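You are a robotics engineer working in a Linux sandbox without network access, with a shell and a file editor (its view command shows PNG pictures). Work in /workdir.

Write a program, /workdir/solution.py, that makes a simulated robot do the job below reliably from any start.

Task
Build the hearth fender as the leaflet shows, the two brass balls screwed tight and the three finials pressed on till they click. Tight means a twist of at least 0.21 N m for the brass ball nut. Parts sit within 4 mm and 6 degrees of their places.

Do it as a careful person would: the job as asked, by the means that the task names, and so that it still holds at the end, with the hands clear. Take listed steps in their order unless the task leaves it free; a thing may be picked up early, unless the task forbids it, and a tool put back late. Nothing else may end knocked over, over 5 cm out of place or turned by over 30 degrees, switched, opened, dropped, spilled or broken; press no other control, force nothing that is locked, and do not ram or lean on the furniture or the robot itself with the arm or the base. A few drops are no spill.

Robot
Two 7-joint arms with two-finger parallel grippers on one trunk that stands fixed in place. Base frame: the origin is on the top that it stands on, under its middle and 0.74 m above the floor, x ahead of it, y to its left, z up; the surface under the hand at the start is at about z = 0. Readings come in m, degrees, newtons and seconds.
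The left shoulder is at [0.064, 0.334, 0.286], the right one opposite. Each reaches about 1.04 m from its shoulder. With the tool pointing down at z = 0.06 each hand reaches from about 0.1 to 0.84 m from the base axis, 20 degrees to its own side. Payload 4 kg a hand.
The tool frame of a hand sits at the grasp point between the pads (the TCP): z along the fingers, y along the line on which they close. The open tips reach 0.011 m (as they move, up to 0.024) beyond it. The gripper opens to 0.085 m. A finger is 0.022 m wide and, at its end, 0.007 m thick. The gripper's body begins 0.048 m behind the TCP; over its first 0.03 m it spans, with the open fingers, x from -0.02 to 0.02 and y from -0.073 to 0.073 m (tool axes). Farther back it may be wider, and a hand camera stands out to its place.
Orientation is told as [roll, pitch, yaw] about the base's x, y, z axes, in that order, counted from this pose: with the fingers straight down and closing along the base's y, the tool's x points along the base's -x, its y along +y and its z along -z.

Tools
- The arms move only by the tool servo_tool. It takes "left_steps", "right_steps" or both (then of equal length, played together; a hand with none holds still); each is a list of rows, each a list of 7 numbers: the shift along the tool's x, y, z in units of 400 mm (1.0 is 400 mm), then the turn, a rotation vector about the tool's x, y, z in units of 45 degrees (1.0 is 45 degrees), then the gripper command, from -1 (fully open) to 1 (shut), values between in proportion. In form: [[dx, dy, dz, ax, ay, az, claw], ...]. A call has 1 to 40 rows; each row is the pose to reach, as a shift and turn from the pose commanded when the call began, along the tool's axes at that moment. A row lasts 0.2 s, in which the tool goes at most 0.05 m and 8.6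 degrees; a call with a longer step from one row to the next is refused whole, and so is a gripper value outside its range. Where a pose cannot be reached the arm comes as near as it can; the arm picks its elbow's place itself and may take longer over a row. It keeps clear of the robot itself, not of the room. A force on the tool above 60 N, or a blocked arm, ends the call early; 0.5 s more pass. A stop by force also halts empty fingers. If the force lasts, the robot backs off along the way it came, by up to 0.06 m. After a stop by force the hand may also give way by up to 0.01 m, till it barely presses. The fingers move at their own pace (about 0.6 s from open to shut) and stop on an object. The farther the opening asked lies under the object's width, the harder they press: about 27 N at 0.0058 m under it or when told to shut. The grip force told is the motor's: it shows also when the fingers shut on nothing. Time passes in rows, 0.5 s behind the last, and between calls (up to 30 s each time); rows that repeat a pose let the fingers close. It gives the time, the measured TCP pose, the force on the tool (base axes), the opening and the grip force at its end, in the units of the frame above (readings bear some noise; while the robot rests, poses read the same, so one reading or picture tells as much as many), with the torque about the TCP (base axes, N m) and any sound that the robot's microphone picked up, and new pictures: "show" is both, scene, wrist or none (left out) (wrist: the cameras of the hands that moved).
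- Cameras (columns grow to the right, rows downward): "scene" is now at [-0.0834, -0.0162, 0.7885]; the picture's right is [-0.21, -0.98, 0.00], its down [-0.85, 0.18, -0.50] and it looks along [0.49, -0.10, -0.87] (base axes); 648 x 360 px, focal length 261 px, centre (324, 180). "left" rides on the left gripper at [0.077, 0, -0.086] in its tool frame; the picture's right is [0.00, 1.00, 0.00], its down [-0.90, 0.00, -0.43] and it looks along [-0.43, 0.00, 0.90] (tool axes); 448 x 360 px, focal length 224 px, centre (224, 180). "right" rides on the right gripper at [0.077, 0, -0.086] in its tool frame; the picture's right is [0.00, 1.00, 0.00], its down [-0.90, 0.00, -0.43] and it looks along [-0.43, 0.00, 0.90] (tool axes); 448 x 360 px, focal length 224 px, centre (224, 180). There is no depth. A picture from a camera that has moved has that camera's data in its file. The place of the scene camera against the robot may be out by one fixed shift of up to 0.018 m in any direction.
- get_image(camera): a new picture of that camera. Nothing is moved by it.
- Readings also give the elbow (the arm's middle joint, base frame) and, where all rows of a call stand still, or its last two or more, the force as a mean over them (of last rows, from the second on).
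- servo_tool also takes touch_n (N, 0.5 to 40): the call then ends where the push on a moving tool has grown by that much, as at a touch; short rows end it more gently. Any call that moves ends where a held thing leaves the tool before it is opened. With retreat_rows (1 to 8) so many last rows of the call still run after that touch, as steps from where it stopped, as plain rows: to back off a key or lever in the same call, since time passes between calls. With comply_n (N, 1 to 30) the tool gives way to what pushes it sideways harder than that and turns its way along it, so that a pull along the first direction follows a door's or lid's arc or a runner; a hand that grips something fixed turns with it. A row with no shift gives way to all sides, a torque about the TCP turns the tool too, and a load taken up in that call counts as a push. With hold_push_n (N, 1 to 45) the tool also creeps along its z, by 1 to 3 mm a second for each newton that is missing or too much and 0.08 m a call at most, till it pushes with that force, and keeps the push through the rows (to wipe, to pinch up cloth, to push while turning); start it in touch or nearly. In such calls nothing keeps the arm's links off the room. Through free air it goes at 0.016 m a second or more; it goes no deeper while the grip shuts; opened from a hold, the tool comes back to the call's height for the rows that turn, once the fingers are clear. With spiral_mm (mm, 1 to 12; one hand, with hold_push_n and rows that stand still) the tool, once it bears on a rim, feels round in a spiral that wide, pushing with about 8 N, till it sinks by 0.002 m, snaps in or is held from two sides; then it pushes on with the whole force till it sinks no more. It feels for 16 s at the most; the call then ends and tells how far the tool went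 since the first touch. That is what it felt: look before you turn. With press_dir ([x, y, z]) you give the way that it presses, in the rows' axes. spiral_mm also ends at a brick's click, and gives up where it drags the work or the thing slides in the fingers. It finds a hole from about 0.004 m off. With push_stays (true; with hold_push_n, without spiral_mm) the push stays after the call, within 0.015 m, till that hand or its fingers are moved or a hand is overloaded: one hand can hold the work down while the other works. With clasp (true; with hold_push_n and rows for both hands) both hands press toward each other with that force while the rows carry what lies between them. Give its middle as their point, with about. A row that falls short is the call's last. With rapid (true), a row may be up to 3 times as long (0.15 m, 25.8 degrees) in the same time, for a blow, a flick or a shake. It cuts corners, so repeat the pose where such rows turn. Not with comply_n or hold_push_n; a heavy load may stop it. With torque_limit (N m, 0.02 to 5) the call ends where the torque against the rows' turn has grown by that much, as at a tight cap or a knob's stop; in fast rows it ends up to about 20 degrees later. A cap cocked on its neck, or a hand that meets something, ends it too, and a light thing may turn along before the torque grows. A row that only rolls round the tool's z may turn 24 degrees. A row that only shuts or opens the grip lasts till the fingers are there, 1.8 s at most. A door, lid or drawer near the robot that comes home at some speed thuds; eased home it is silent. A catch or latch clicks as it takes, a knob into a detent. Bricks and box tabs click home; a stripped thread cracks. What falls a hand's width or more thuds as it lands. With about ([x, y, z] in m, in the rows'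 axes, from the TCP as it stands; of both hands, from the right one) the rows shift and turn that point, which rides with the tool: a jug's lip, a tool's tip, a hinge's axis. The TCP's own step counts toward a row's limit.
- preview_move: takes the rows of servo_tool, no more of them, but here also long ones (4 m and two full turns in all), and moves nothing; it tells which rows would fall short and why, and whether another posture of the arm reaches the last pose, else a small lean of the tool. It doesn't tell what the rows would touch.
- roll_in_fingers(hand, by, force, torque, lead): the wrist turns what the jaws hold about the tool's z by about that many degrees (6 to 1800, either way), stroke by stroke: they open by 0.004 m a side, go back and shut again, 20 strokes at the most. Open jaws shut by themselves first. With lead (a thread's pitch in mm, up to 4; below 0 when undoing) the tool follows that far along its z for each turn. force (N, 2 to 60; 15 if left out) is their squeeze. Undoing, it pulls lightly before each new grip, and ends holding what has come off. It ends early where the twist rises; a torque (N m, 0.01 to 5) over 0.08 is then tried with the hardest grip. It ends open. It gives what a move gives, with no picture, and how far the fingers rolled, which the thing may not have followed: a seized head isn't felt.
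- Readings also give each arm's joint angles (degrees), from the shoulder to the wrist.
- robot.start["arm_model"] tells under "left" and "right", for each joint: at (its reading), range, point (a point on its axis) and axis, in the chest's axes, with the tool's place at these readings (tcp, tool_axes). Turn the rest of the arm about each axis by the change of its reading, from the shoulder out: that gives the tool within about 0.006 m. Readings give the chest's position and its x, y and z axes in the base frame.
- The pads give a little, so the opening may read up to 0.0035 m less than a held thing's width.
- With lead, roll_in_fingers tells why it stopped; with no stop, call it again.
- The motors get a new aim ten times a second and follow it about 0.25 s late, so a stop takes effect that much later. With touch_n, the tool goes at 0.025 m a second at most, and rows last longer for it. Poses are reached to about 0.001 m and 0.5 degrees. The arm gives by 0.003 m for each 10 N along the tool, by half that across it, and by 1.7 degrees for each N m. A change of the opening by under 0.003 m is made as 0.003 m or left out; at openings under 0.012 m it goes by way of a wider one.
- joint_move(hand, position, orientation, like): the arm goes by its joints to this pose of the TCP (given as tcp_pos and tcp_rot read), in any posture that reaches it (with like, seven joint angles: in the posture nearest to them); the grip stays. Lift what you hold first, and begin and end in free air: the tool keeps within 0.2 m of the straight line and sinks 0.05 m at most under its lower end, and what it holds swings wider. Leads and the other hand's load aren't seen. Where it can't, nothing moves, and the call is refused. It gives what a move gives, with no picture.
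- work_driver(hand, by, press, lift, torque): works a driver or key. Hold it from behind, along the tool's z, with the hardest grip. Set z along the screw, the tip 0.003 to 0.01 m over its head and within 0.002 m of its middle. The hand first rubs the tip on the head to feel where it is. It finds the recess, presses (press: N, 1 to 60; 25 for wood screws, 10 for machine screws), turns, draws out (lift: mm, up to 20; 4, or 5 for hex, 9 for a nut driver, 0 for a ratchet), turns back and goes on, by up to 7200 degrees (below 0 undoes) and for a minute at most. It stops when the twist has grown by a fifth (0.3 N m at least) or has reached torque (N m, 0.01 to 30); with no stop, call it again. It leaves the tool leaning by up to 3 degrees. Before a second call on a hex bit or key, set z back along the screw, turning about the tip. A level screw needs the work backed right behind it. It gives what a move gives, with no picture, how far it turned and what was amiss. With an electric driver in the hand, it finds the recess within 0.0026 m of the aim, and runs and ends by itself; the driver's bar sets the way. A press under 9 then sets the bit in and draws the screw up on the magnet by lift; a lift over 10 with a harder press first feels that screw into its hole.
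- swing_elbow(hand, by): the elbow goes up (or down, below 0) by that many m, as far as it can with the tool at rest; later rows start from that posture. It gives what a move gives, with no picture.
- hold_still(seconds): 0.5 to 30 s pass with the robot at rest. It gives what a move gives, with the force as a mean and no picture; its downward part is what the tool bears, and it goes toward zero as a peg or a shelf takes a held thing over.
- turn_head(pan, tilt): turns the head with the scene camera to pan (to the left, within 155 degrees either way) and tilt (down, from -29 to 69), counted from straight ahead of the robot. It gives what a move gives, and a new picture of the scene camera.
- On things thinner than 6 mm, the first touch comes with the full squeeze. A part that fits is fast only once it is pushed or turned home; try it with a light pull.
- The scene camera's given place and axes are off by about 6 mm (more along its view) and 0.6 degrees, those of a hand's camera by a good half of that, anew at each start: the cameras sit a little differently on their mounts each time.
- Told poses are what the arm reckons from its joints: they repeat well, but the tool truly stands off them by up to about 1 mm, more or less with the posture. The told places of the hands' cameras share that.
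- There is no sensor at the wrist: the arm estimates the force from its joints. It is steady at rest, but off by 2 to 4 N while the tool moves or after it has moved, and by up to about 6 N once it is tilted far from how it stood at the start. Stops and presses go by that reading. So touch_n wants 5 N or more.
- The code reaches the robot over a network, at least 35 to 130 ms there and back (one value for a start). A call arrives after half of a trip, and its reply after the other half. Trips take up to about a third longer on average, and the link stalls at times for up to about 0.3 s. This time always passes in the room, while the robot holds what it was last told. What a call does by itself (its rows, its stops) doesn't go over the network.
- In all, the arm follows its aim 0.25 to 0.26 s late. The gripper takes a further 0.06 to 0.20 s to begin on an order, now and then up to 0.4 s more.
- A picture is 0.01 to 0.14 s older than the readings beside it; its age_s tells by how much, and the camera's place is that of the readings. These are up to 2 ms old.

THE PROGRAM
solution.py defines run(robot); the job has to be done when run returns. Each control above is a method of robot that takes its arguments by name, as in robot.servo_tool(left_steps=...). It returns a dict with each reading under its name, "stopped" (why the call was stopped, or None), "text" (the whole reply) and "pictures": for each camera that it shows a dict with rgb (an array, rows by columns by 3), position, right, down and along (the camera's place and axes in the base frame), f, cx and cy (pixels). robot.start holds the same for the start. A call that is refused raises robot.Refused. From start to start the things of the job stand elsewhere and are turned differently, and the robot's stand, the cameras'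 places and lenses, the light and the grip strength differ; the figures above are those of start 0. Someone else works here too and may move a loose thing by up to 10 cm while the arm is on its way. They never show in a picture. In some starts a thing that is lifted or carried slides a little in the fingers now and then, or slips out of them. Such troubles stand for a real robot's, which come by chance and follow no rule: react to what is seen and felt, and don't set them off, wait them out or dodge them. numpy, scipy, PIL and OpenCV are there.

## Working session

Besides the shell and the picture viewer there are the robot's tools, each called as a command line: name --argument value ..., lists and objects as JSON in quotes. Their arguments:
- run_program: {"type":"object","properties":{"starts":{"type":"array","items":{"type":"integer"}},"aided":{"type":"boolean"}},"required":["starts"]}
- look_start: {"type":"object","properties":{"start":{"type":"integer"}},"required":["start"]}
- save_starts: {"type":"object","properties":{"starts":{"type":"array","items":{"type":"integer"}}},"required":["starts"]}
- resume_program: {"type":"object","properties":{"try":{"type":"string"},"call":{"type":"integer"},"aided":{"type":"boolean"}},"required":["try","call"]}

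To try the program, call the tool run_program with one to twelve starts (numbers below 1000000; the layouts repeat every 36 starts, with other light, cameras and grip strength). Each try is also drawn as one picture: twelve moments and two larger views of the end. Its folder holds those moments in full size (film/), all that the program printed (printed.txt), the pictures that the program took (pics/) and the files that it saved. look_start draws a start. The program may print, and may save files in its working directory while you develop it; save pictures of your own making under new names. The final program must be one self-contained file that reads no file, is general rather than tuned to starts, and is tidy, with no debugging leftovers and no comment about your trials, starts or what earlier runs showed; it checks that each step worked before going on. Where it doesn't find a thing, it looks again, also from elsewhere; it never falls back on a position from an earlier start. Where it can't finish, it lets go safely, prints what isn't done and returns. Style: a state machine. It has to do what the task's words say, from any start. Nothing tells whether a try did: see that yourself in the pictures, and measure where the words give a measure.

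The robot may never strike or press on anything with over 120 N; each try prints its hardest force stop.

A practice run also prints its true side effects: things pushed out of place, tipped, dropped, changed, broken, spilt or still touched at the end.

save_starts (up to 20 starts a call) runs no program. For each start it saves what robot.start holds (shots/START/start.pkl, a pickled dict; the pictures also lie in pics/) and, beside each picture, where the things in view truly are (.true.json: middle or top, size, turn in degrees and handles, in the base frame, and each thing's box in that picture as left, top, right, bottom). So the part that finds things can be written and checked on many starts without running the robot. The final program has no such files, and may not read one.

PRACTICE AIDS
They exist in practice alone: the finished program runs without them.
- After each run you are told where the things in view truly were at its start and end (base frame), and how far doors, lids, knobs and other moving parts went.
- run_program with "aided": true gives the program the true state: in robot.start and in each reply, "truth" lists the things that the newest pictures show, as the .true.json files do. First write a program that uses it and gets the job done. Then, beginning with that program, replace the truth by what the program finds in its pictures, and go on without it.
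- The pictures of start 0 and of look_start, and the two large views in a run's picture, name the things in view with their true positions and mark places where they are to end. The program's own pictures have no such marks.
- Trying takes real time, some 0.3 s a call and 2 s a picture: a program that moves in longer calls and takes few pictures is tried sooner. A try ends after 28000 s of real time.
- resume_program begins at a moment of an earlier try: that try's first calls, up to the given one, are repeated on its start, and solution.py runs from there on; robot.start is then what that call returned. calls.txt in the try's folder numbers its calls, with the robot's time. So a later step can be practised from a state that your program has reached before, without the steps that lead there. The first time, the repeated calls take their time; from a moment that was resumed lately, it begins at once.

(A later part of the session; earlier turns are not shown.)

```bash
cd /workdir && cat src/h_job.py
```

```text
# ----------------------------------------------------------------------------- the state machine

MOST_SETBACKS, MOST_STATES, MOST_DETOURS, MOST_SURVEYS = 30, 1200, 12, 4
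MARGINS = 3 * MM, 0.5 * MM, -2.5 * MM           # around the hand; with the last it may brush a neighbour
RESTS_AT = {NUT: 7.5 * MM, FINIAL: 2 * MM}      # over its seat, before it is turned or pressed
# A part that has slid in the fingers seems to stay high; up to so many mm it can only be down all the same.
SLIDE = {POST: 22, TWISTED: 22, KNUCKLED: 22, CHANNEL: 12, BRASS: 9, RING: 16, NUT: 3.2, FINIAL: 4.5}
# Tries aside: mm across the line on which the fingers close, mm along it, and degrees of turn.
PECKS = {**dict.fromkeys(BARS, [(3, 0, 0), (-3, 0, 0), (6, 0, 0), (-6, 0, 0), (0, 3, 0), (0, -3, 0)]),
         **dict.fromkeys(RAILS, [(0, 0, 1), (0, 0, -1)]),
         RING: [(1, 0, 0), (-1, 0, 0)],
         NUT: [(3, 0, 0), (-3, 0, 0)],
         FINIAL: [3 * heading(degrees) for degrees in (0, 180, 60, 240, 120, 300)]}
STRAIGHT = (0, 0, 0)
TWIST, PITCH_MM = 0.4, 1.25


class Job:
    """Each state does one thing, checks it, and returns the state that comes next."""

    def __init__(self, robot):
        self.link = Link(robot)
        left, right = self.arms = Arm(self.link, "left"), Arm(self.link, "right")
        left.other, right.other = right, left
        self.sight = Sight(self.link, self.arms)
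        self.move = self.put = self.twin = None
        self.failed = []            # reaches that did not work: (arm, tool pose)
        self.doubted = []           # places of things that have just had a second look
        self.suspects = []          # places where something has gone wrong
        self.studied = set()        # nuts and finials whose tilt is known
        self.surveys = 0            # since the last part went in
        self.detours = 0            # moves since then, or since the last survey

    @property
    def scene(self):
        return self.sight.scene

    def run(self):
        state, setbacks = self.begin, 0
        for _ in range(MOST_STATES):
            try:
                state = state()
            except (Setback, self.link.refused) as setback:
                print(f"Setback: {setback}")
                setbacks += 1
                state = self.recover if self.sight.calibrated else self.begin
            if state is None or setbacks > MOST_SETBACKS:
                break
        self.finish()

    def suspect(self, place):
        self.suspects = [p for p in self.suspects if np.hypot(*(p - place)[:2]) > 0.1] + [place]

    def is_first_doubt(self, thing):
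        """Whether a thing that is not seen well where it should be has had no second look there yet."""
        is_first = all(np.linalg.norm(thing.middle - place) > 0.012 for place in self.doubted)
        self.doubted.append(thing.middle)
        return is_first

    # ---- finding things and choosing a move

    def begin(self):
        for arm in self.arms:
            self.sight.park(arm)
        self.sight.find_bench()
        return self.survey

    def survey(self):
        self.surveys += 1
        if self.surveys > MOST_SURVEYS:
            return None
        self.failed, self.studied, self.detours = [], set(), 0
        self.sight.survey()
        if not self.sight.calibrated:
            return self.survey
        x, y, _ = self.scene.base.middle
        self.link.call("turn_head", pan=float(np.degrees(np.arctan2(y, x + 0.1))), tilt=60)
        return self.choose

    def choose(self):
        """Find the next move of the leaflet's first unfinished step."""
        slots = self.scene.next_slots
        if not slots:
            return None
        parts = self.scene.loose(slots[0].shape)
        if slots[0].shape in RESTS_AT and not self.studied.issuperset(parts):
            return self.study
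        self.detours += 1
        for margin in MARGINS if parts and self.detours <= MOST_DETOURS else ():
            self.move = next(self.moves(slots, margin), None)
            if self.move:
                return self.approach
        return self.survey

    def study(self):
        """Look at the nuts or the finials from the sides, to see how each of them is tilted."""
        scene = self.scene
        for part in scene.loose(scene.next_slots[0].shape):
            if part not in self.studied:
                before, pictures = part.pose, self.sight.views(self.arms, part.middle, 3, 0.2, dip=45)
                if not pictures or orient(part, pictures, scene.without(part)) < SURE:
                    part.pose = before
                    if self.is_first_doubt(part):
                        self.suspect(part.middle)
                self.studied.add(part)
        return self.look_again

    def moves(self, slots, margin):
        """Moves that bring the job on: straight into a slot, to a better grip, or clearing the way."""
        scene = self.scene

        def planner(part):
            return Planner(scene, self.arms, part, self.failed, margin)

        def out_of_the_way(parts):
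            return filter(None, (planner(part).by_regrip(None) for part in parts if not scene.stands_in_rack(part)))

        for slot in slots:
            yield from filter(None, (planner(part).direct(slot) for part in scene.loose() if scene.is_on(part, slot)))
        for slot in slots:
            yield from out_of_the_way(blockers(Thing(slot.shape, scene.seat(slot)), slot.rise, scene.loose(), None))
            planners = [planner(part) for part in scene.loose(slot.shape)]
            free = [p for p in planners if not blockers(p.part, 0.05, scene.loose(), p.part)]
            yield from sorted(filter(None, (p.direct(slot) for p in free)), key=lambda move: move.cost)
            yield from filter(None, (p.by_regrip(slot) for p in free))
        wanted = scene.loose(*(slot.shape for slot in slots))
        for part in wanted:
            gaps = {other: gap(other, [part]) for other in scene.loose() if other is not part}
            yield from out_of_the_way(sorted((other for other in gaps if gaps[other] < 0.035), key=gaps.get))
        yield from out_of_the_way(wanted if margin < MM and self.detours == 1 else ())

    # ---- taking a part

    def approach(self):
        """Go before the part, and see from there whether it still lies as planned."""
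        move, arm = self.move, self.move.arm
        self.put, move.part.pose = None, move.start
        arm.set_fingers(move.pick.opening)
        if not (self.sight.go(arm, move.pick.postures) and arm.glide(move.pick.poses[0], rest=1)
                and arm.can_glide(*move.pick.poses[1:])):
            self.failed.append((arm, move.pick.poses[1]))
            return self.choose
        if not self.sight.watch_part(move.part, self.sight.picture(arm)) and self.is_first_doubt(move.part):
            raise Setback(f"the {move.part.shape.name} is not where it was")
        return self.grip

    def grip(self):
        move = self.move
        arm, part, width = move.arm, move.part, move.hold.width
        tool = off_the_bench(part.pose @ move.grip, width)
        arm.glide(tool @ shift(z=-0.045))
        arm.glide(tool, 0.005, rest=1, touch_n=10)
        if apart(arm.tool, tool)[0] > 3 * MM:
            self.failed.append((arm, tool))
            raise Setback(f"the fingers met something at the {part.shape.name}")
        if apart(arm.tool, tool)[0] > 0.7 * MM:
            arm.glide(tool, rest=1)
        offset = (inverse(arm.tool) @ tool)[:3, 3] * (1, 0, 1)
        arm.set_fingers(0)
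        if not move.is_held:
            raise Setback(f"the fingers did not shut on the {part.shape.name}")
        arm.load = Thing(part.shape, shift(*offset) @ inverse(tool) @ part.pose)
        self.scene.things.remove(part)
        self.studied.discard(part)
        if not (move.slot and self.scene.is_on(part, move.slot)):
            return self.lift
        self.put = Reach(arm, move.pick.poses[::-1], None, move.pick.opening, 0)
        self.twin = min(twins(part.shape), key=lambda twin: apart(move.goal @ twin, part.pose)[1])
        return self.insert

    def lift(self):
        poses = self.move.pick.poses
        came_free = self.pull_up(shift(z=poses[2][2, 3] - poses[1][2, 3]) @ self.move.arm.tool)
        self.check_grip()
        if not came_free:
            raise Setback(f"the {self.move.part.shape.name} does not come free")
        return self.bring

    def pull_up(self, top):
        """Take the part up to a tool pose; a rail on the bars gives way to them. Tells whether it came free."""
        arm = self.move.arm
        if arm.load.shape not in RAILS or arm.held.middle[2] < BASE_TOP + 0.05:
            return arm.glide(top, 0.005, rest=1, touch_n=18)
        for _ in range(8):
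            left = top[2, 3] - arm.tool[2, 3]
            if left < 2 * MM or not self.move.is_held:
                return True
            arm.glide(shift(z=min(0.02 - left, 0)) @ top, 0.002, comply_n=3)
        return False

    def check_grip(self):
        if not self.move.is_held:
            raise Setback(f"the {self.move.part.shape.name} has slipped out")

    # ---- putting it in its place

    def bring(self):
        """Take the part over its goal, planning for the way in which it really sits in the fingers."""
        move, arm = self.move, self.move.arm
        for margin in MARGINS[:2]:
            planner = Planner(self.scene, [arm], arm.held, self.failed, margin)
            station = planner.seat(move.slot) if move.slot else planner.station(move.goal, False)
            found = station.leaving(arm, inverse(arm.load.pose), move.hold.width, 8)
            if found:
                break
        else:
            return self.put_aside
        _, self.put, self.twin = found
        move.goal = station.pose
        arrived = self.sight.go(arm, self.put.postures) and arm.glide(self.put.poses[0], rest=1)
        self.check_grip()
        if not (arrived and arm.can_glide(*self.put.poses[1:])):
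            self.failed.append((arm, self.put.poses[1]))
            return self.bring
        return self.align if move.slot else self.set_down

    def put_aside(self):
        """Choose a free place for the part in the fingers; best it stands or lies there as it did before."""
        move, arm = self.move, self.move.arm
        planner = Planner(self.scene, [arm], arm.held, self.failed, MM)
        if move.part.shape in BARS and move.tries:
            lying, put = planner.tipping(move.hold)
            if put and self.sight.go(arm, put.postures):
                move.goal, move.slot, self.put, self.twin = lying, None, put, np.eye(4)
                return self.tip_over
        places = itertools.chain.from_iterable(planner.resting_places(any_way=True))
        for at in sorted(places, key=lambda at: abs(at[2, 2] - move.part.pose[2, 2]) > 0.5) + [move.part.pose]:
            if planner.station(at, False).leaving(arm, inverse(arm.load.pose), move.hold.width, 8):
                move.goal, move.slot, move.tries = at, None, 0
                return self.bring
        return None

    def over(self, height, peck=STRAIGHT):
        """The tool pose that holds the part so high over its goal."""
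        move = self.move
        goal = self.scene.seat(move.slot) if move.slot else move.goal
        closing = unit(self.put.poses[1][:3, 1] * (1, 1, 0))
        aside = (peck[0] * np.cross(closing, EZ) + peck[1] * closing) * MM
        nudged = shift(*goal[:3, 3] + aside + height * EZ) @ turn(EZ, peck[2]) @ pose(goal[:3, :3])
        return nudged @ self.twin @ inverse(move.arm.load.pose)

    def height(self):
        """How far the part is over its goal."""
        return self.move.arm.tool[2, 3] - self.over(0)[2, 3]

    def look_at_load(self):
        """See how the part sits in the fingers, and come back over the goal. Tells whether the plan still holds."""
        arm, planned, height = self.move.arm, self.over(0), self.height()
        self.sight.watch_load(arm)
        self.check_grip()
        return np.less(apart(planned, self.over(0)), (0.02, 8)).all() and arm.glide(self.over(height), rest=1)

    def look_at_fender(self):
        """Fit the fender under the part in the fingers. Tells whether the plan still holds."""
        scene, arm, planned = self.scene, self.move.arm, self.over(0)
        guides = [scene.base] if self.move.slot.shape in BARS else scene.mounted
        if not self.sight.watch_fender(arm, self.sight.picture(arm), guides) and self.is_first_doubt(scene.base):
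            raise Setback("the fender is not where it was")
        return np.less(apart(planned, self.over(0)), (0.01, 8)).all()

    def align(self):
        slot, arm = self.move.slot, self.move.arm
        self.link.sounds = ""
        if not (self.look_at_load() and self.look_at_fender()):
            return self.bring
        if slot.rise - slot.entry > 0.05:
            arm.glide(self.over(slot.rise))
            came_down = arm.glide(self.over(slot.entry + 0.015), rest=1, touch_n=10)
            self.check_grip()
            if not (came_down and self.look_at_fender()):
                return self.withdraw
        return self.insert

    def lower(self, peck):
        """Take the part down till it touches."""
        move, arm = self.move, self.move.arm
        arm.glide(self.over(self.height(), peck))
        for height, step, rest in ((move.entry + 3 * MM, 0.004, 1), (move.entry + MM, 0.004, 0),
                                   (RESTS_AT.get(move.part.shape, 0) - 9 * MM, 0.003, 0)):
            if height < self.height() and not arm.glide(self.over(height, peck), step, rest, touch_n=8):
                break

    def work_down(self, peck):
        """Rub a rail or a ring round its goal in widening circles, and follow it down each time that it sinks."""
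        arm, shape, radius = self.move.arm, self.move.part.shape, 2
        oval, down = (0.3, 2.2 * MM) if shape is RING else (1, 3 * MM)
        circle = np.array([self.scene.base.pose[:3, :3] @ (heading(k) * (oval, 1, 1)) for k in range(0, 360, 30)])
        while self.move.is_held and self.height() > down and radius <= (5 if self.height() < SLIDE[shape] * MM else 8):
            height = self.height()
            arm.rub(8, (self.over(height, peck) - arm.tool)[:3, 3] + radius * MM * circle)
            radius += 1
            if self.height() < height - 3 * MM:
                self.lower(peck)
                radius = 2
        arm.glide(self.over(self.height(), peck))

    def insert(self):
        """Lower the part; where it stays high, feel for the way in, or try a little aside."""
        move, arm, shape = self.move, self.move.arm, self.move.part.shape
        rest = RESTS_AT.get(shape, 0)
        most = rest + SLIDE[shape] * MM
        for peck in (STRAIGHT, *PECKS[shape]):
            if peck is not STRAIGHT and not self.pull_up(self.over(max(move.entry, self.height()) + 8 * MM)):
                break
            self.lower(peck)
            if shape in (*RAILS, RING) and move.slot and self.height() > 2.2 * MM:
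                self.work_down(peck)
            elif rest + 3 * MM < self.height() < move.entry - 4 * MM:
                arm.press(14)
            if shape is NUT and self.height() > most:
                arm.press(10, 3, spiral_mm=4)
            self.check_grip()
            if self.height() < rest - 7 * MM:
                break       # it has gone down beside its place
            if self.height() < most:
                return {NUT: self.screw, FINIAL: self.click}.get(shape, self.release)
        return self.withdraw

    def rise(self):
        """Take the part up, clear of its goal. Tells whether it came free."""
        move, tool = self.move, self.move.arm.tool
        if not self.put or np.hypot(*(self.over(0) - tool)[:2, 3]) > 0.02:
            return self.pull_up(shift(z=0.03) @ tool)
        way = move.slot.rise - self.height() if move.slot else self.put.poses[0][2, 3] - tool[2, 3]
        return way < 0.01 or self.pull_up(self.over(self.height() + way))

    def withdraw(self):
        """Go up again, and look anew for another try."""
        move, arm = self.move, self.move.arm
        came_free = self.rise()
        self.check_grip()
        move.tries += 1
        if move.tries > 1 or not came_free:
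            self.failed.append((arm, self.put.poses[1]))
            raise Setback(f"the {move.part.shape.name} does not go in")
        return self.bring

    def roll(self, degrees):
        """Turn the nut in the fingers. Gives the robot's account of it."""
        torque, lead = (TWIST, PITCH_MM) if degrees > 0 else (1.5 * TWIST, -PITCH_MM)
        told = self.link.call("roll_in_fingers", hand=self.move.arm.side, by=degrees, force=30, torque=torque,
                              lead=lead)["text"]
        if "hold nothing" in told or "shut on nothing" in told:
            raise Setback("the nut has left the fingers")
        return told

    def screw(self):
        """Turn the nut down till it is tight on the rail."""
        start = self.height()
        for calls in range(8):
            before = self.height()
            if "torque asked" in self.roll(1080):
                return self.release if self.height() < max(3 * MM, start - 5.5 * MM) else self.unscrew
            if self.height() < start - 13 * MM or (calls > 1 and self.height() > before - MM):
                break
        return self.unscrew

    def unscrew(self):
        """Take off a nut that has seized on its way, or has not taken the thread."""
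        for _ in range(5):
            if "come off" in self.roll(-1080):
                break
        self.move.arm.set_fingers(0)
        self.move.tries += 1
        return self.withdraw

    def click(self):
        """Press the finial on, harder and harder till it clicks; one that is on already holds a light pull."""
        arm = self.move.arm
        for force in (18, 26, 34, 42):
            arm.press(force, 6)
            if "snap" in self.link.sounds or "click" in self.link.sounds:
                return self.release
        arm.ease()
        is_fast = not arm.glide(shift(z=0.012) @ arm.tool, 0.001, touch_n=8)
        return self.release if is_fast else self.withdraw

    def set_down(self):
        if not self.look_at_load():
            return self.bring
        if self.move.entry:
            return self.insert
        self.move.arm.glide(self.over(-0.5 * MM), 0.004, rest=1, touch_n=7)
        self.check_grip()
        return self.release

    def tip_over(self):
        """Stand a bar that goes into no hole on the bench, and lay it down; it swivels between the pads."""
        arm, (upright, lying, _) = self.move.arm, self.put.poses
        arm.glide(shift(z=-0.08) @ upright, 0.004, touch_n=7)
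        for share in (0.6, 0.9):
            arm.rub(6, np.linspace(0, share, 30)[:, None] * (lying - arm.tool)[:3, 3])
        arm.glide(off_the_bench(shift(z=-0.02) @ lying, self.move.hold.width), 0.004, touch_n=22)
        self.check_grip()
        return self.release

    def release(self):
        scene, move, arm = self.scene, self.move, self.move.arm
        move.part.pose = move.goal @ self.twin
        arm.ease()
        arm.set_fingers(max(self.put.opening, arm.gap))
        arm.load = None
        if move.slot:
            scene.mount(move.slot, move.part)
        else:
            scene.things.append(move.part)
        back = inverse(self.put.poses[1]) @ self.put.poses[2]
        if not arm.glide(shift(z=8 * MM) @ arm.tool @ back, 0.01, rest=1, touch_n=15):
            raise Setback("the hand does not come clear")
        return self.count if move.slot and move.slot.shape in RESTS_AT else self.verify

    def verify(self):
        """See that the part has stayed where it was let go."""
        scene, move = self.scene, self.move
        part, pictures = move.part, [self.sight.picture(move.arm)]
        pictures += self.sight.views([move.arm], part.middle, 1, taken=pictures)
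        if not move.slot:
            if examine(part, pictures, scene.things) < SURE:
                self.suspect(part.middle)
            return self.look_again
        if not (scene.sits(move.slot, pictures) or self.sight.check_slot(move.slot)):
            raise Setback(f"the {part.shape.name} does not sit in its place")
        return self.count

    def count(self):
        print(f"Step {self.move.slot.step}: a {self.move.part.shape.name} is in place")
        self.failed, self.doubted, self.surveys, self.detours = [], [], 0, 0
        if "thud" in self.link.sounds:
            self.suspect(self.scene.base.middle)
        return self.look_again

    # ---- when things go wrong

    def recover(self):
        """Get the hand clear, and have it set aside what it still holds."""
        for arm in self.sight.out:
            place = arm.tool[:3, 3]
            self.suspect(place)
            if arm.load and self.move.is_held and self.rise() and self.move.is_held:
                return self.put_aside
            arm.load = None
            arm.ease()
            arm.set_fingers(arm.gap + 0.01)
            if place[2] < 0.3:
                arm.glide(arm.tool @ shift(z=-0.06), touch_n=15)
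        return self.look_again

    def look_again(self):
        """Bring the scene up to date where something has gone wrong."""
        while self.suspects:
            self.studied.clear()
            self.sight.look_around(self.suspects.pop())
        return self.choose

    def finish(self):
        """Lay down what a hand still holds, take the arms away, and tell what is left undone."""
        for arm in self.arms:
            try:
                if arm.load:
                    arm.glide(shift(z=-arm.tool[2, 3]) @ arm.tool, 0.005, touch_n=8)
                    arm.set_fingers(arm.gap + 0.012)
                    arm.load = None
                    arm.glide(arm.tool @ shift(z=-APPROACH), touch_n=15)
                self.sight.park(arm)
            except (Setback, self.link.refused) as setback:
                print(f"Setback: {setback}")
        undone = [slot for slot in (self.scene.slots if self.scene else fender_slots()) if slot.part is None]
        print("Not done: " + ", ".join(f"{slot.shape.name} (step {slot.step})" for slot in undone) if undone
              else "The fender is built.")


def run(robot):
    Job(robot).run()
```

```bash
cd /workdir && cat src/b1_shapes.py; cat /tmp/w/lf2.py; cat /tmp/w/fk2.py; cat /tmp/w/fa.txt /tmp/w/fb.txt | cut -c1-250
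```

```text
# ----------------------------------------------------------------------------- shapes

class Solid:
    """A convex solid along its z axis. A station is (z, half width[, half depth]) in mm."""

    def __init__(self, stations, at=np.eye(4), round_=False):
        rows = np.array([(s[0], s[1], s[-1]) for s in stations], float) * MM
        phases = np.arange(20) * np.pi / 10
        rim = (np.column_stack([np.cos(phases), np.sin(phases)]) if round_
               else np.array([(1, 1), (-1, 1), (-1, -1), (1, -1)]))
        self.faces = [carry(at, np.column_stack([rim * row[1:], np.full(len(rim), row[0])]))
                      for row in rows]
        self.vertices = np.vstack(self.faces)
        self.frame = at @ shift(z=(rows[0, 0] + rows[-1, 0]) / 2)
        self.half = np.array([rows[:, 1].max(), rows[:, 2].max(), abs(rows[-1, 0] - rows[0, 0]) / 2])
        self.round, self.rows = round_, rows - (rows[[0, -1], 0].mean(), 0, 0)
        last = len(self.vertices) - 4
        self.creases = [] if round_ else [pair for k in range(4) for pair in (
            (k, (k + 1) % 4), (last + k, last + (k + 1) % 4), (last - 4 + k, last + k))]

    def distance(self, points):
        """About how far the points lie outside, below zero inside."""
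        x, y, z = carry(inverse(self.frame), points).T
        wide, deep = (np.interp(z, self.rows[:, 0], self.rows[:, k]) for k in (1, 2))
        aside = np.hypot(x, y) - wide if self.round else np.maximum(np.abs(x) - wide, np.abs(y) - deep)
        return np.maximum(aside, np.abs(z) - self.half[2])

    def spheres(self):
        """Rows of (x, y, z, radius) that fill the solid, with its corners."""
        radius = self.half.min()
        spans = [np.linspace(radius - h, h - radius, int(np.ceil((h - radius) / max(radius, 5 * MM))) + 1)
                 for h in self.half]
        centres = np.array(list(itertools.product(*spans)))
        if self.round:
            centres = centres[np.hypot(centres[:, 0], centres[:, 1]) <= self.half[0] - radius + MM]
        corners = self.vertices[::5] if self.round else self.vertices
        return np.vstack([np.column_stack([carry(self.frame, centres), np.full(len(centres), radius)]),
                          np.column_stack([corners, np.zeros(len(corners))])])


def box(x, y, z):
    """A box between these (low, high) bounds in mm."""
    half = (x[1] - x[0]) / 2, (y[1] - y[0]) / 2
    return Solid([(z[0], *half), (z[1], *half)], shift(np.mean(x) * MM, np.mean(y) * MM))


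def lathe(stations, at=np.eye(4)):
    return Solid(stations, at, round_=True)


def strut(start, end, half, depth=None):
    """A rod between two points in mm: round, or a box that is depth deep to each side along x."""
    start, end = np.array(start, float), np.array(end, float)
    way = end - start
    at = aimed(way, EX if abs(unit(way)[0]) < 0.9 else EY, start * MM)
    size = (half,) if depth is None else (depth, half)
    return Solid([(0, *size), (np.linalg.norm(way), *size)], at, round_=depth is None)


class Shape:
    """Solids of one colour, with holes that go through and pits that do not."""

    def __init__(self, name, tone, solids, holes=(), pits=()):
        self.name, self.tone = name, tone
        self.solids, self.holes, self.pits = list(solids), list(holes), list(pits)
        self.vertices = np.vstack([s.vertices for s in self.solids])
        self.middle = (self.vertices.min(0) + self.vertices.max(0)) / 2
        self.spheres = np.vstack([s.spheres() for s in self.solids])

    def distance(self, points):
        outside = np.min([s.distance(points) for s in self.solids], 0)
        for hole in self.holes:
            outside = np.maximum(outside, -hole.distance(points * (1, 1, 0) + hole.frame[2, 3] * EZ).clip(None, 3 * MM))
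        return outside


PLACES = (-120, -60, 0, 60, 120)        # mm along the base, where the bars stand
RACK_PLACES = (-96, -48, 0, 48, 96)
BASE_TOP, SOCKET_FLOOR, RACK_TOP, RACK_FLOOR = 46 * MM, 16 * MM, 40 * MM, 8 * MM
KNUCKLE, COLLAR, SHOULDER, BAR_LENGTH = 75 * MM, 118 * MM, 174 * MM, 197 * MM      # above a bar's foot
RAIL_THICKNESS, RING_RADIUS, BALL_MIDDLE, BUD_BELLY = 8 * MM, 23.3 * MM, 20 * MM, 18 * MM


def squares(places, low, high, half):
    return [box((x - half, x + half), (-half, half), (low, high)) for x in places]


def make_base():
    solids = [box((-145, 145), (-16, 16), (12, 46))]
    for x in (-90, 90):
        solids.append(box((x - 10, x + 10), (-59, 59), (0, 10)))
        solids += [strut((x - 10, y, 10), (x + 10, y, 10), 10) for y in (-59, 59)]
    return Shape("fender base", "iron", solids, pits=squares(PLACES, 16, 44.2, 6.5))


SHANK = Solid([(0, 5), (1, 6), (173, 6)])
PIN = lathe([(173, 4), (191.5, 4), (197, 2)])
BASE = make_base()
FEET = Shape("ends of the base's feet", "iron", [box((x - 10, x + 10), (y - 14, y + 14), (0, 12))
                                                 for x in (-90, 90) for y in (-54, 54)])
POST = Shape("collared post", "iron", [SHANK, Solid([(106, 11), (118, 11)]),
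                                       lathe([(173, 4), (194.5, 4), (196, 2.8)])])
TWISTED = Shape("twisted bar", "iron", [SHANK, lathe([(42, 7.3), (104, 7.3)]), PIN])
KNUCKLED = Shape("knuckled bar", "iron", [
    SHANK, PIN, lathe([(64, 9), (71, 14.7), (79, 14.7), (86, 9)]),
    lathe([(57, 7), (59, 10.3), (62, 10.3)]), lathe([(88, 10.3), (91, 10.3), (93, 7)])])
CHANNEL = Shape("channel rail", "iron",
                [box((-140, 140), (-13, 13), (0, 8)), box((-140, 140), (9, 13), (8, 12)),
                 box((-140, 140), (-13, -9), (8, 12))], holes=squares(PLACES, 0, 8, 7.2))
BRASS = Shape("brass rail", "brass", [box((-140, 140), (-12, 12), (0, 8))],
              holes=[lathe([(0, 4.6), (8, 4.6)], shift(x * MM)) for x in PLACES])
RING = Shape("forged ring", "iron", [lathe([(-6, 23.3), (6, 23.3)])],
             holes=[lathe([(-6, 19.3), (6, 19.3)])])
NUT = Shape("brass ball nut", "brass", [
    lathe([(0, 8.5), (7, 8.5)]),
    lathe([(6, 8.5), (12, 13.3), (17, 15.3), (23, 15.3), (29, 12.5), (33, 8), (35, 3)])])
FINIAL = Shape("bud finial", "iron", [
    lathe([(0, 9), (7, 9)]), lathe([(6, 8.8), (12, 11.4), (17, 12), (24, 10.6)]),
    lathe([(24, 10.6), (32, 7.3), (42, 1.8)])])
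RACK = Shape("bar block", "wood", [box((-120, 120), (-40, 40), (0, 40))])
RING_BLOCK = Shape("ring block", "wood", [box((-112, 112), (-25, 25), (0, 16))])
LEAFLET = Shape("leaflet", "iron", [strut((0, 1, 1), (0, 152, 264), 1, 210), box((-210, 210), (0, 193), (0, 1))])
BARS, RAILS, ROUND = (POST, TWISTED, KNUCKLED), (CHANNEL, BRASS), (RING, NUT, FINIAL)
FIXTURES = {BASE: 1, LEAFLET: 2, RACK: 1, RING_BLOCK: 1}
PARTS = {CHANNEL: 1, BRASS: 1, KNUCKLED: 1, POST: 2, TWISTED: 2, NUT: 2, RING: 4, FINIAL: 3}

FULL_GAP = 0.0853


def tip_reach(gap):
    """How far the finger tips reach beyond the TCP."""
    return (np.sqrt(57.15 ** 2 - (gap / MM / 2 - 5.9) ** 2) - 32.95) * MM


@functools.cache
def hand_shape(gap_mm):
    """The gripper with its camera and the wrist, in the tool frame."""
    half, tip = gap_mm / 2, tip_reach(gap_mm * MM) / MM
    solids = [box((-20, 20), (-18, 18), (-62, -48)), box((-20, 20), (-41, 41), (-100, -62)),
              lathe([(-275, 40), (-100, 39)]), box((-56, -30), (-20, 20), (-122, -82)),
              box((60, 101), (-22, 22), (-115, -82)), box((35, 92), (-48, 48), (-182, -128))]
    for side in (1, -1):
        knuckle = (0, side * (half + 26), tip - 46)
        crank = (0, side * 62, -88 + 0.28 * (85 - gap_mm))
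        solids += [box((-11, 11), sorted((side * half, side * (half + 7))), (tip - 38, tip)),
                   box((-8, 8), sorted((side * (half + 7), side * (half + 12))), (tip - 38, tip - 8)),
                   strut((0, side * (half + 3), tip - 44), (0, side * (half + 31), tip - 46), 7, 13.5),
                   strut((0, side * 12.7, -77), (0, side * (half + 7), tip - 42), 6, 19.5),
                   strut(knuckle, crank, 7, 13.5)]
    return Shape("hand", None, solids)


class Thing:
    """A shape at a pose."""

    def __init__(self, shape, at):
        self.shape, self.pose, self.score = shape, at, 1.0

    @property
    def middle(self):
        return carry(self.pose, self.shape.middle)

    @property
    def top(self):
        return carry(self.pose, self.shape.vertices)[:, 2].max()


MAST = Thing(Shape("mast", None, [lathe([(0, 48), (50, 48)]), box((-90, 60), (-30, 30), (50, 115)),
                                  strut((-15, 0, 110), (-160, 0, 700), 19)]), np.eye(4))
HEAD = Thing(Shape("head", None, [box((-250, -50), (-100, 100), (700, 860))]), np.eye(4))


class Obstacles:
    """The solids of some things as boxes and cylinders, for distances and lines of sight."""

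    def __init__(self, things):
        placed = [(t.pose @ s.frame, s) for t in things for s in t.shape.solids]
        frames = np.array([f for f, _ in placed]).reshape(-1, 4, 4)
        self.rotation, self.centre = frames[:, :3, :3], frames[:, :3, 3]
        self.half = np.array([s.half for _, s in placed]).reshape(-1, 3)
        self.round = np.array([s.round for _, s in placed], bool)

    def distance(self, points, which):
        """Signed distance of each stack of points from the solid with the same index in which."""
        local = np.abs((points - self.centre[which, None]) @ self.rotation[which])
        round_ = self.round[which]
        local[round_, :, 0] = np.hypot(local[round_, :, 0], local[round_, :, 1])
        excess = local - self.half[which, None]
        excess[round_, :, 1] = -1
        return np.sqrt((np.maximum(excess, 0) ** 2).sum(-1)) + np.minimum(excess.max(-1), 0)

    def clearance(self, centres, radii, most=0.04):
        """For each stack of spheres the free room around it, up to most."""
        free = np.full(len(centres), most)
        if not len(self.half):
            return free
        low, high = centres.min(1), centres.max(1)
        span = np.einsum("kij,kj->ki", np.abs(self.rotation), self.half) + most + radii.max()
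        near = ((self.centre + span > low[:, None]) & (self.centre - span < high[:, None])).all(-1)
        stack, which = np.nonzero(near)
        for k in range(0, len(stack), 400):
            part = slice(k, k + 400)
            np.minimum.at(free, stack[part], (self.distance(centres[stack[part]], which[part]) - radii).min(1))
        return free

    def hides(self, eye, points, grow=0.0):
        """For each solid, which points lie behind it, seen from the eye."""
        hidden = np.zeros((len(self.half), len(points)), bool)
        if not hidden.size:
            return hidden
        view, to_solids = unit(unit(points - eye).mean(0)), self.centre - eye
        size = np.linalg.norm(self.half + grow, axis=1) / np.linalg.norm(to_solids, axis=1)
        near = (size > 1) | (angle(to_solids, view) - np.degrees(np.arcsin(size.clip(0, 1)))
                             < angle(points - eye, view).max())
        half = (self.half * np.where(self.round[:, None], (0.87, 0.87, 1), 1) + grow)[near, None]
        origin = -to_solids[near, None] @ self.rotation[near]
        rays = (points - eye) @ self.rotation[near] + 1e-12
        first, second = (-half - origin) / rays, (half - origin) / rays
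        enter, leave = np.minimum(first, second).max(-1), np.maximum(first, second).min(-1)
        short = 1 - (grow + 1.5 * MM) / np.linalg.norm(points - eye, axis=1)
        hidden[near] = (enter < leave) & (enter > 0) & (enter < short)
        return hidden
import os; os.environ['OPENBLAS_NUM_THREADS']='1'
import sys; sys.path[:0]=['/workdir/dev','/tmp/w']
from recs import *
import core
np.set_printoptions(precision=3,suppress=True)
ex=core.examine; tried=[]
def ex2(t,v,k,*a):
    p0=t.middle; r=ex(t,v,k,*a)
    if t.shape is LEAFLET and v: tried.append((t,r,np.mean([support([t],p,k) for p in v[:4]]),p0))
    return r
core.examine=ex2
for run in sys.argv[1:]:
    R=Run(run,upto=110).calibrated(); P=[p for p in R.survey_pics() if p.eye[2]>0.4]; s=R.snap(0)
    old=[Thing(SH[a],p) for a,p,_ in s['things']]; tried.clear()
    sc=Scene(R.bench); sc.things=[Thing(t.shape,t.pose) for t in old if t.shape is BASE]
    sc.search([LEAFLET],P); ax=R.bench.axes; b=sc.base.middle
    out=[]
    for t,r,e,p0 in sorted(tried,key=lambda x:-x[2])[:5]:
        d=ax@(t.middle-b); out.append('%s(%.2f,%.2f) y%.0f s%.2f e%.2f'%('*' if t in sc.things else '',*d,np.degrees(np.arctan2(t.pose[:3,0]@ax[1],t.pose[:3,0]@ax[0])),r,e))
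    print(run[4:],' | '.join(out),flush=True)
import sys; sys.path[:0]=['/workdir/dev','/tmp/w']
from snap import *
from truth import thing_of,SH
from far import truths
import core,time,io,contextlib,traceback
# dry run on the true layout; the bench is taken from a run with the same stand
S=Sight
S.picture=lambda s,a:type('P',(),dict(pose=a.tool@CAMERA_MOUNT))()
S.fit_load=lambda *a:None; S.watch_fender=lambda *a:True; Scene.sits=lambda *a,**k:True; S.look_around=lambda *a:None
core.adjust=lambda *a,**k:None; core.likeness=lambda *a:(1,0); core.examine=lambda *a:1; core.orient=lambda *a:1
def nosurvey(s): raise KeyError('no plan')
S.survey=nosurvey
def dry(job):
    fk=job.link.robot; st=fk.servo_tool; moves=[]
    def servo(**k):
        r=st(**k); m=job.move
        if m:
            r[m.arm.side+'_finger_gap']=max(r[m.arm.side+'_finger_gap'],m.hold.width)
            if k.get('touch_n') and m.arm.load and job.put:
                job.link.reply=r; h=job.height()-(RESTS_AT.get(m.part.shape,0) if m.slot else 0)
                if h<0: r[m.arm.side+'_tcp_pos'][2]-=h
            if k.get('hold_push_n'): r['text']='heard: snap'
        return r
    fk.servo_tool=servo
    def roll(**k):
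        fk.state[k['hand']+'_tcp_pos'][2]-=0.0075; return dict(fk.state,text='torque asked')
    fk.roll_in_fingers=roll
    ap=job.approach
    def approach():
        m=job.move; moves.append('%s%s%s%.0f'%(m.part.shape.name.split()[-1 if m.part.shape not in (TWISTED,KNUCKLED,CHANNEL,BRASS) else 0][:2],m.arm.side[0].upper(),'' if m.slot else '*',m.cost)); return ap()
    job.approach=approach
    job.sight.park(job.arms[0]); job.sight.park(job.arms[1]); job.begin=job.choose; t=time.time(); o=io.StringIO()
    try:
        with contextlib.redirect_stdout(o): job.run()
    except KeyError: o.write('NO PLAN for %s\n'%job.scene.next_slots[0].shape.name)
    return ' '.join(moves)+' | '+' / '.join(l for l in o.getvalue().splitlines() if not l.startswith('Step'))+' %.0fs'%(time.time()-t)
if __name__=='__main__':
  for a in sys.argv[1:]:
    print(a,dry(job_at(a,0)),flush=True)
020_start108 poR0 poR1 knL*7 knL6 twR1 twR1 chL2 riR0 riR1 riL3 riR*2 riR1 brR1 nuR0 nuR*3 nuR1 fiL4 fiL5 fiR*2 fiL5 | The fender is built. 48s
015_start1 poL0 poL0 knR6 twL0 twL1 chL2 riL1 riL1 riR1 riR1 brL4 nuL0 nuL1 fiR4 fiR6 fiR5 fiL*2 fiL5 | The fender is built. 50s
017_start74 poR0 poR0 knR*5 knR0 twR0 twR1 chL*3 chR2 riR0 riR1 riR1 riL1 | NO PLAN for brass rail 28s
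015_start3 poL0 poL0 knL*3 knR5 twL0 twL0 chR2 riL0 riL1 riL1 riR1 brL1 nuL1 nuR1 fiR4 fiL4 fiR4 fiL4 fiL4 fiR4 | The fender is built. 91s
017_start76 poR0 poR0 knR*5 knR0 twR1 twR1 chL2 riR1 riR1 riR1 riL1 brR1 nuR0 nuR*5 nuL1 fiR4 fiL6 fiR*2 fiL5 | The fender is built. 50s
020_start113 poL0 poL0 knL*5 knL7 twL0 twL1 chR2 riL1 riL0 riR1 riR1 brL1 nuL0 nuR*3 nuR0 fiR3 fiR4 fiR4 | The fender is built. 51s
022_start150 poL0 poL0 knR5 twL0 twL0 chR2 riR0 riL0 riR1 riR1 brL1 nuR1 nuL*1 nuR*5 nuL0 fiL4 fiL6 fiR7 | The fender is built. 70s
017_start79 poL1 poL0 knR5 twL0 twL0 chR2 riR0 riL1 riR1 riL1 brL1 nuR1 nuL*2 nuL0 fiL4 fiR4 fiR7 | The fender is built. 41s
020_start116 poL3 poR2 knL*3 knL6 twR1 twR4 chL2 riL0 riR1 riL1 riL1 brR*6 brL1 nuL1 nuL*4 nuR2 fiR4 fiR4 fiL5 | The fender is built. 49s
020_start117 poL0 poL1 knL*9 knL1 twL0 twL1 chR2 riL0 riL1 riL1 riR1 brL1 nuL1 nuR*3 nuL1 fiR3 fiL4 fiL4 | The fender is built. 44s
015_start10 poL0 poL1 knL*7 knL1 twL0 twL1 chR3 riL0 riR1 riL1 riL1 brL1 nuL1 nuR1 fiR4 fiR4 fiR4 fiR4 fiL4 fiL4 fiL4 fiL4 fiL4 fiL4 fiL4 fiL4 | Setback: the right arm finds no way up / Setback: the right arm finds no way up / Setback: the right arm 
017_start83 poR0 poR1 knR*8 knR1 twR0 twR1 chL3 riR1 riR1 riR1 riR1 brR2 nuR1 nuR*3 nuR1 fiR4 fiR5 fiR*2 fiR5 | The fender is built. 54s
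015_start12 poR1 poL0 twL1 twL*5 twL0 | NO PLAN for knuckled bar 14s
022_start157 poL3 poL3 twR2 twL4 brL*2 knL*4 knL6 chL2 riL1 riR1 riL0 riR*2 riR1 brL1 nuR0 nuR*1 nuR*3 nuL2 fiL5 fiL6 fiR*2 fiL5 | The fender is built. 143s
017_start88 poL1 poL0 knR6 twL0 twL1 chL2 riR1 riL1 riR1 riL1 brL1 nuR0 nuL1 fiR4 fiR4 fiR8 fiR8 fiR*2 fiR6 | The fender is built. 48s
020_start125 poL1 poL1 knL1 twL0 twL0 chL2 riR1 riR1 riR1 riR1 brL1 nuL1 nuL*3 nuL0 fiL4 fiL4 fiL4 fiR4 fiR4 fiR4 | The fender is built. 79s
022_start163 poR3 poR3 knL8 twR2 twR4 chL2 riL1 riR1 riR1 riR1 brR1 nuR2 nuR1 fiR4 fiL4 fiL5 | The fender is built. 35s
022_start164 poR1 poR1 twR0 knR*7 knR0 twR0 chR2 riR1 riR1 riR1 riR1 brR1 nuR0 nuR0 fiR5 fiR*1 fiL5 fiL*3 fiR5 | The fender is built. 82s
020_start129 poL0 poL1 knL6 twL0 twL1 chR2 riL0 riL1 riL1 riR1 brL1 nuR*3 nuL0 nuR*4 nuL1 fiR4 fiL5 fiL6 | The fender is built. 41s
022_start167 poL2 poL2 knL7 twL1 twL3 chL3 riR1 riR1 riL1 riR1 brR1 nuL1 nuR2 fiL3 fiR4 fiL4 | The fender is built. 37s
022_start170 poR0 poR0 knR*5 knR0 twR0 twR0 chL*5 chR2 riR0 riR0 riR1 riR1 brR1 nuR*3 nuR0 nuR*3 nuR1 fiR4 fiL6 fiR*5 fiR0 | The fender is built. 41s
022_start171 poL1 poL0 knL6 twR1 twL0 chL2 riL1 riR1 riR1 riL1 brL1 nuR0 nuL*1 nuL1 fiR5 fiR5 fiR5 | The fender is built. 40s
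020_start136 poL1 poL1 knL*5 knR1 twL1 twR1 chR2 riR1 riR1 riL1 riL*5 riL0 brL1 nuR1 nuL*3 nuR1 fiR4 fiR4 fiL4 | The fender is built. 64s
022_start173 poL0 poL1 twL0 twL0 brL*2 knL*10 knL1 chL2 riR1 riL1 riR1 riL1 brL1 nuR*3 nuL1 nuR*1 nuL*3 nuR0 fiL4 fiL*2 fiR5 fiL*3 fiR5 | The fender is built. 94s
016_start66 poL0 poL1 knL0 twL0 twL0 chR3 riL0 riR1 riR1 riL1 brL1 nuL1 nuL*1 nuL0 fiR4 fiR4 fiL*2 fiR5 | The fender is built. 69s
022_start175 poR1 poL1 knL*7 knL1 twR1 twL1 chR2 riR0 riL0 riR1 riL1 brL1 nuL*1 nuR0 nuR*6 nuL0 fiR*2 fiL5 fiR*2 fiL5 fiR*2 fiL5 | The fender is built. 157s
019_start68 poL0 poL0 knL*5 knR5 twL0 twL1 chR2 riL1 riL1 riR1 riR1 brL1 nuR0 nuL*1 nuL1 fiR4 fiR4 fiR5 | The fender is built. 57s
022_start177 poL2 poL2 knL*6 knL5 twL1 twL3 chL2 riL0 riR1 riR1 riL1 brR1 nuR0 nuL1 fiR5 fiL5 fiL6 fiL*2 fiR5 | The fender is built. 97s
022_start178 poL0 poL1 knL6 twL0 twL1 chL2 riL0 riR0 riR1 riR1 brL1 nuR1 nuR*2 nuL*3 nuL0 fiL4 fiR5 fiR5 | The fender is built. 67s
```

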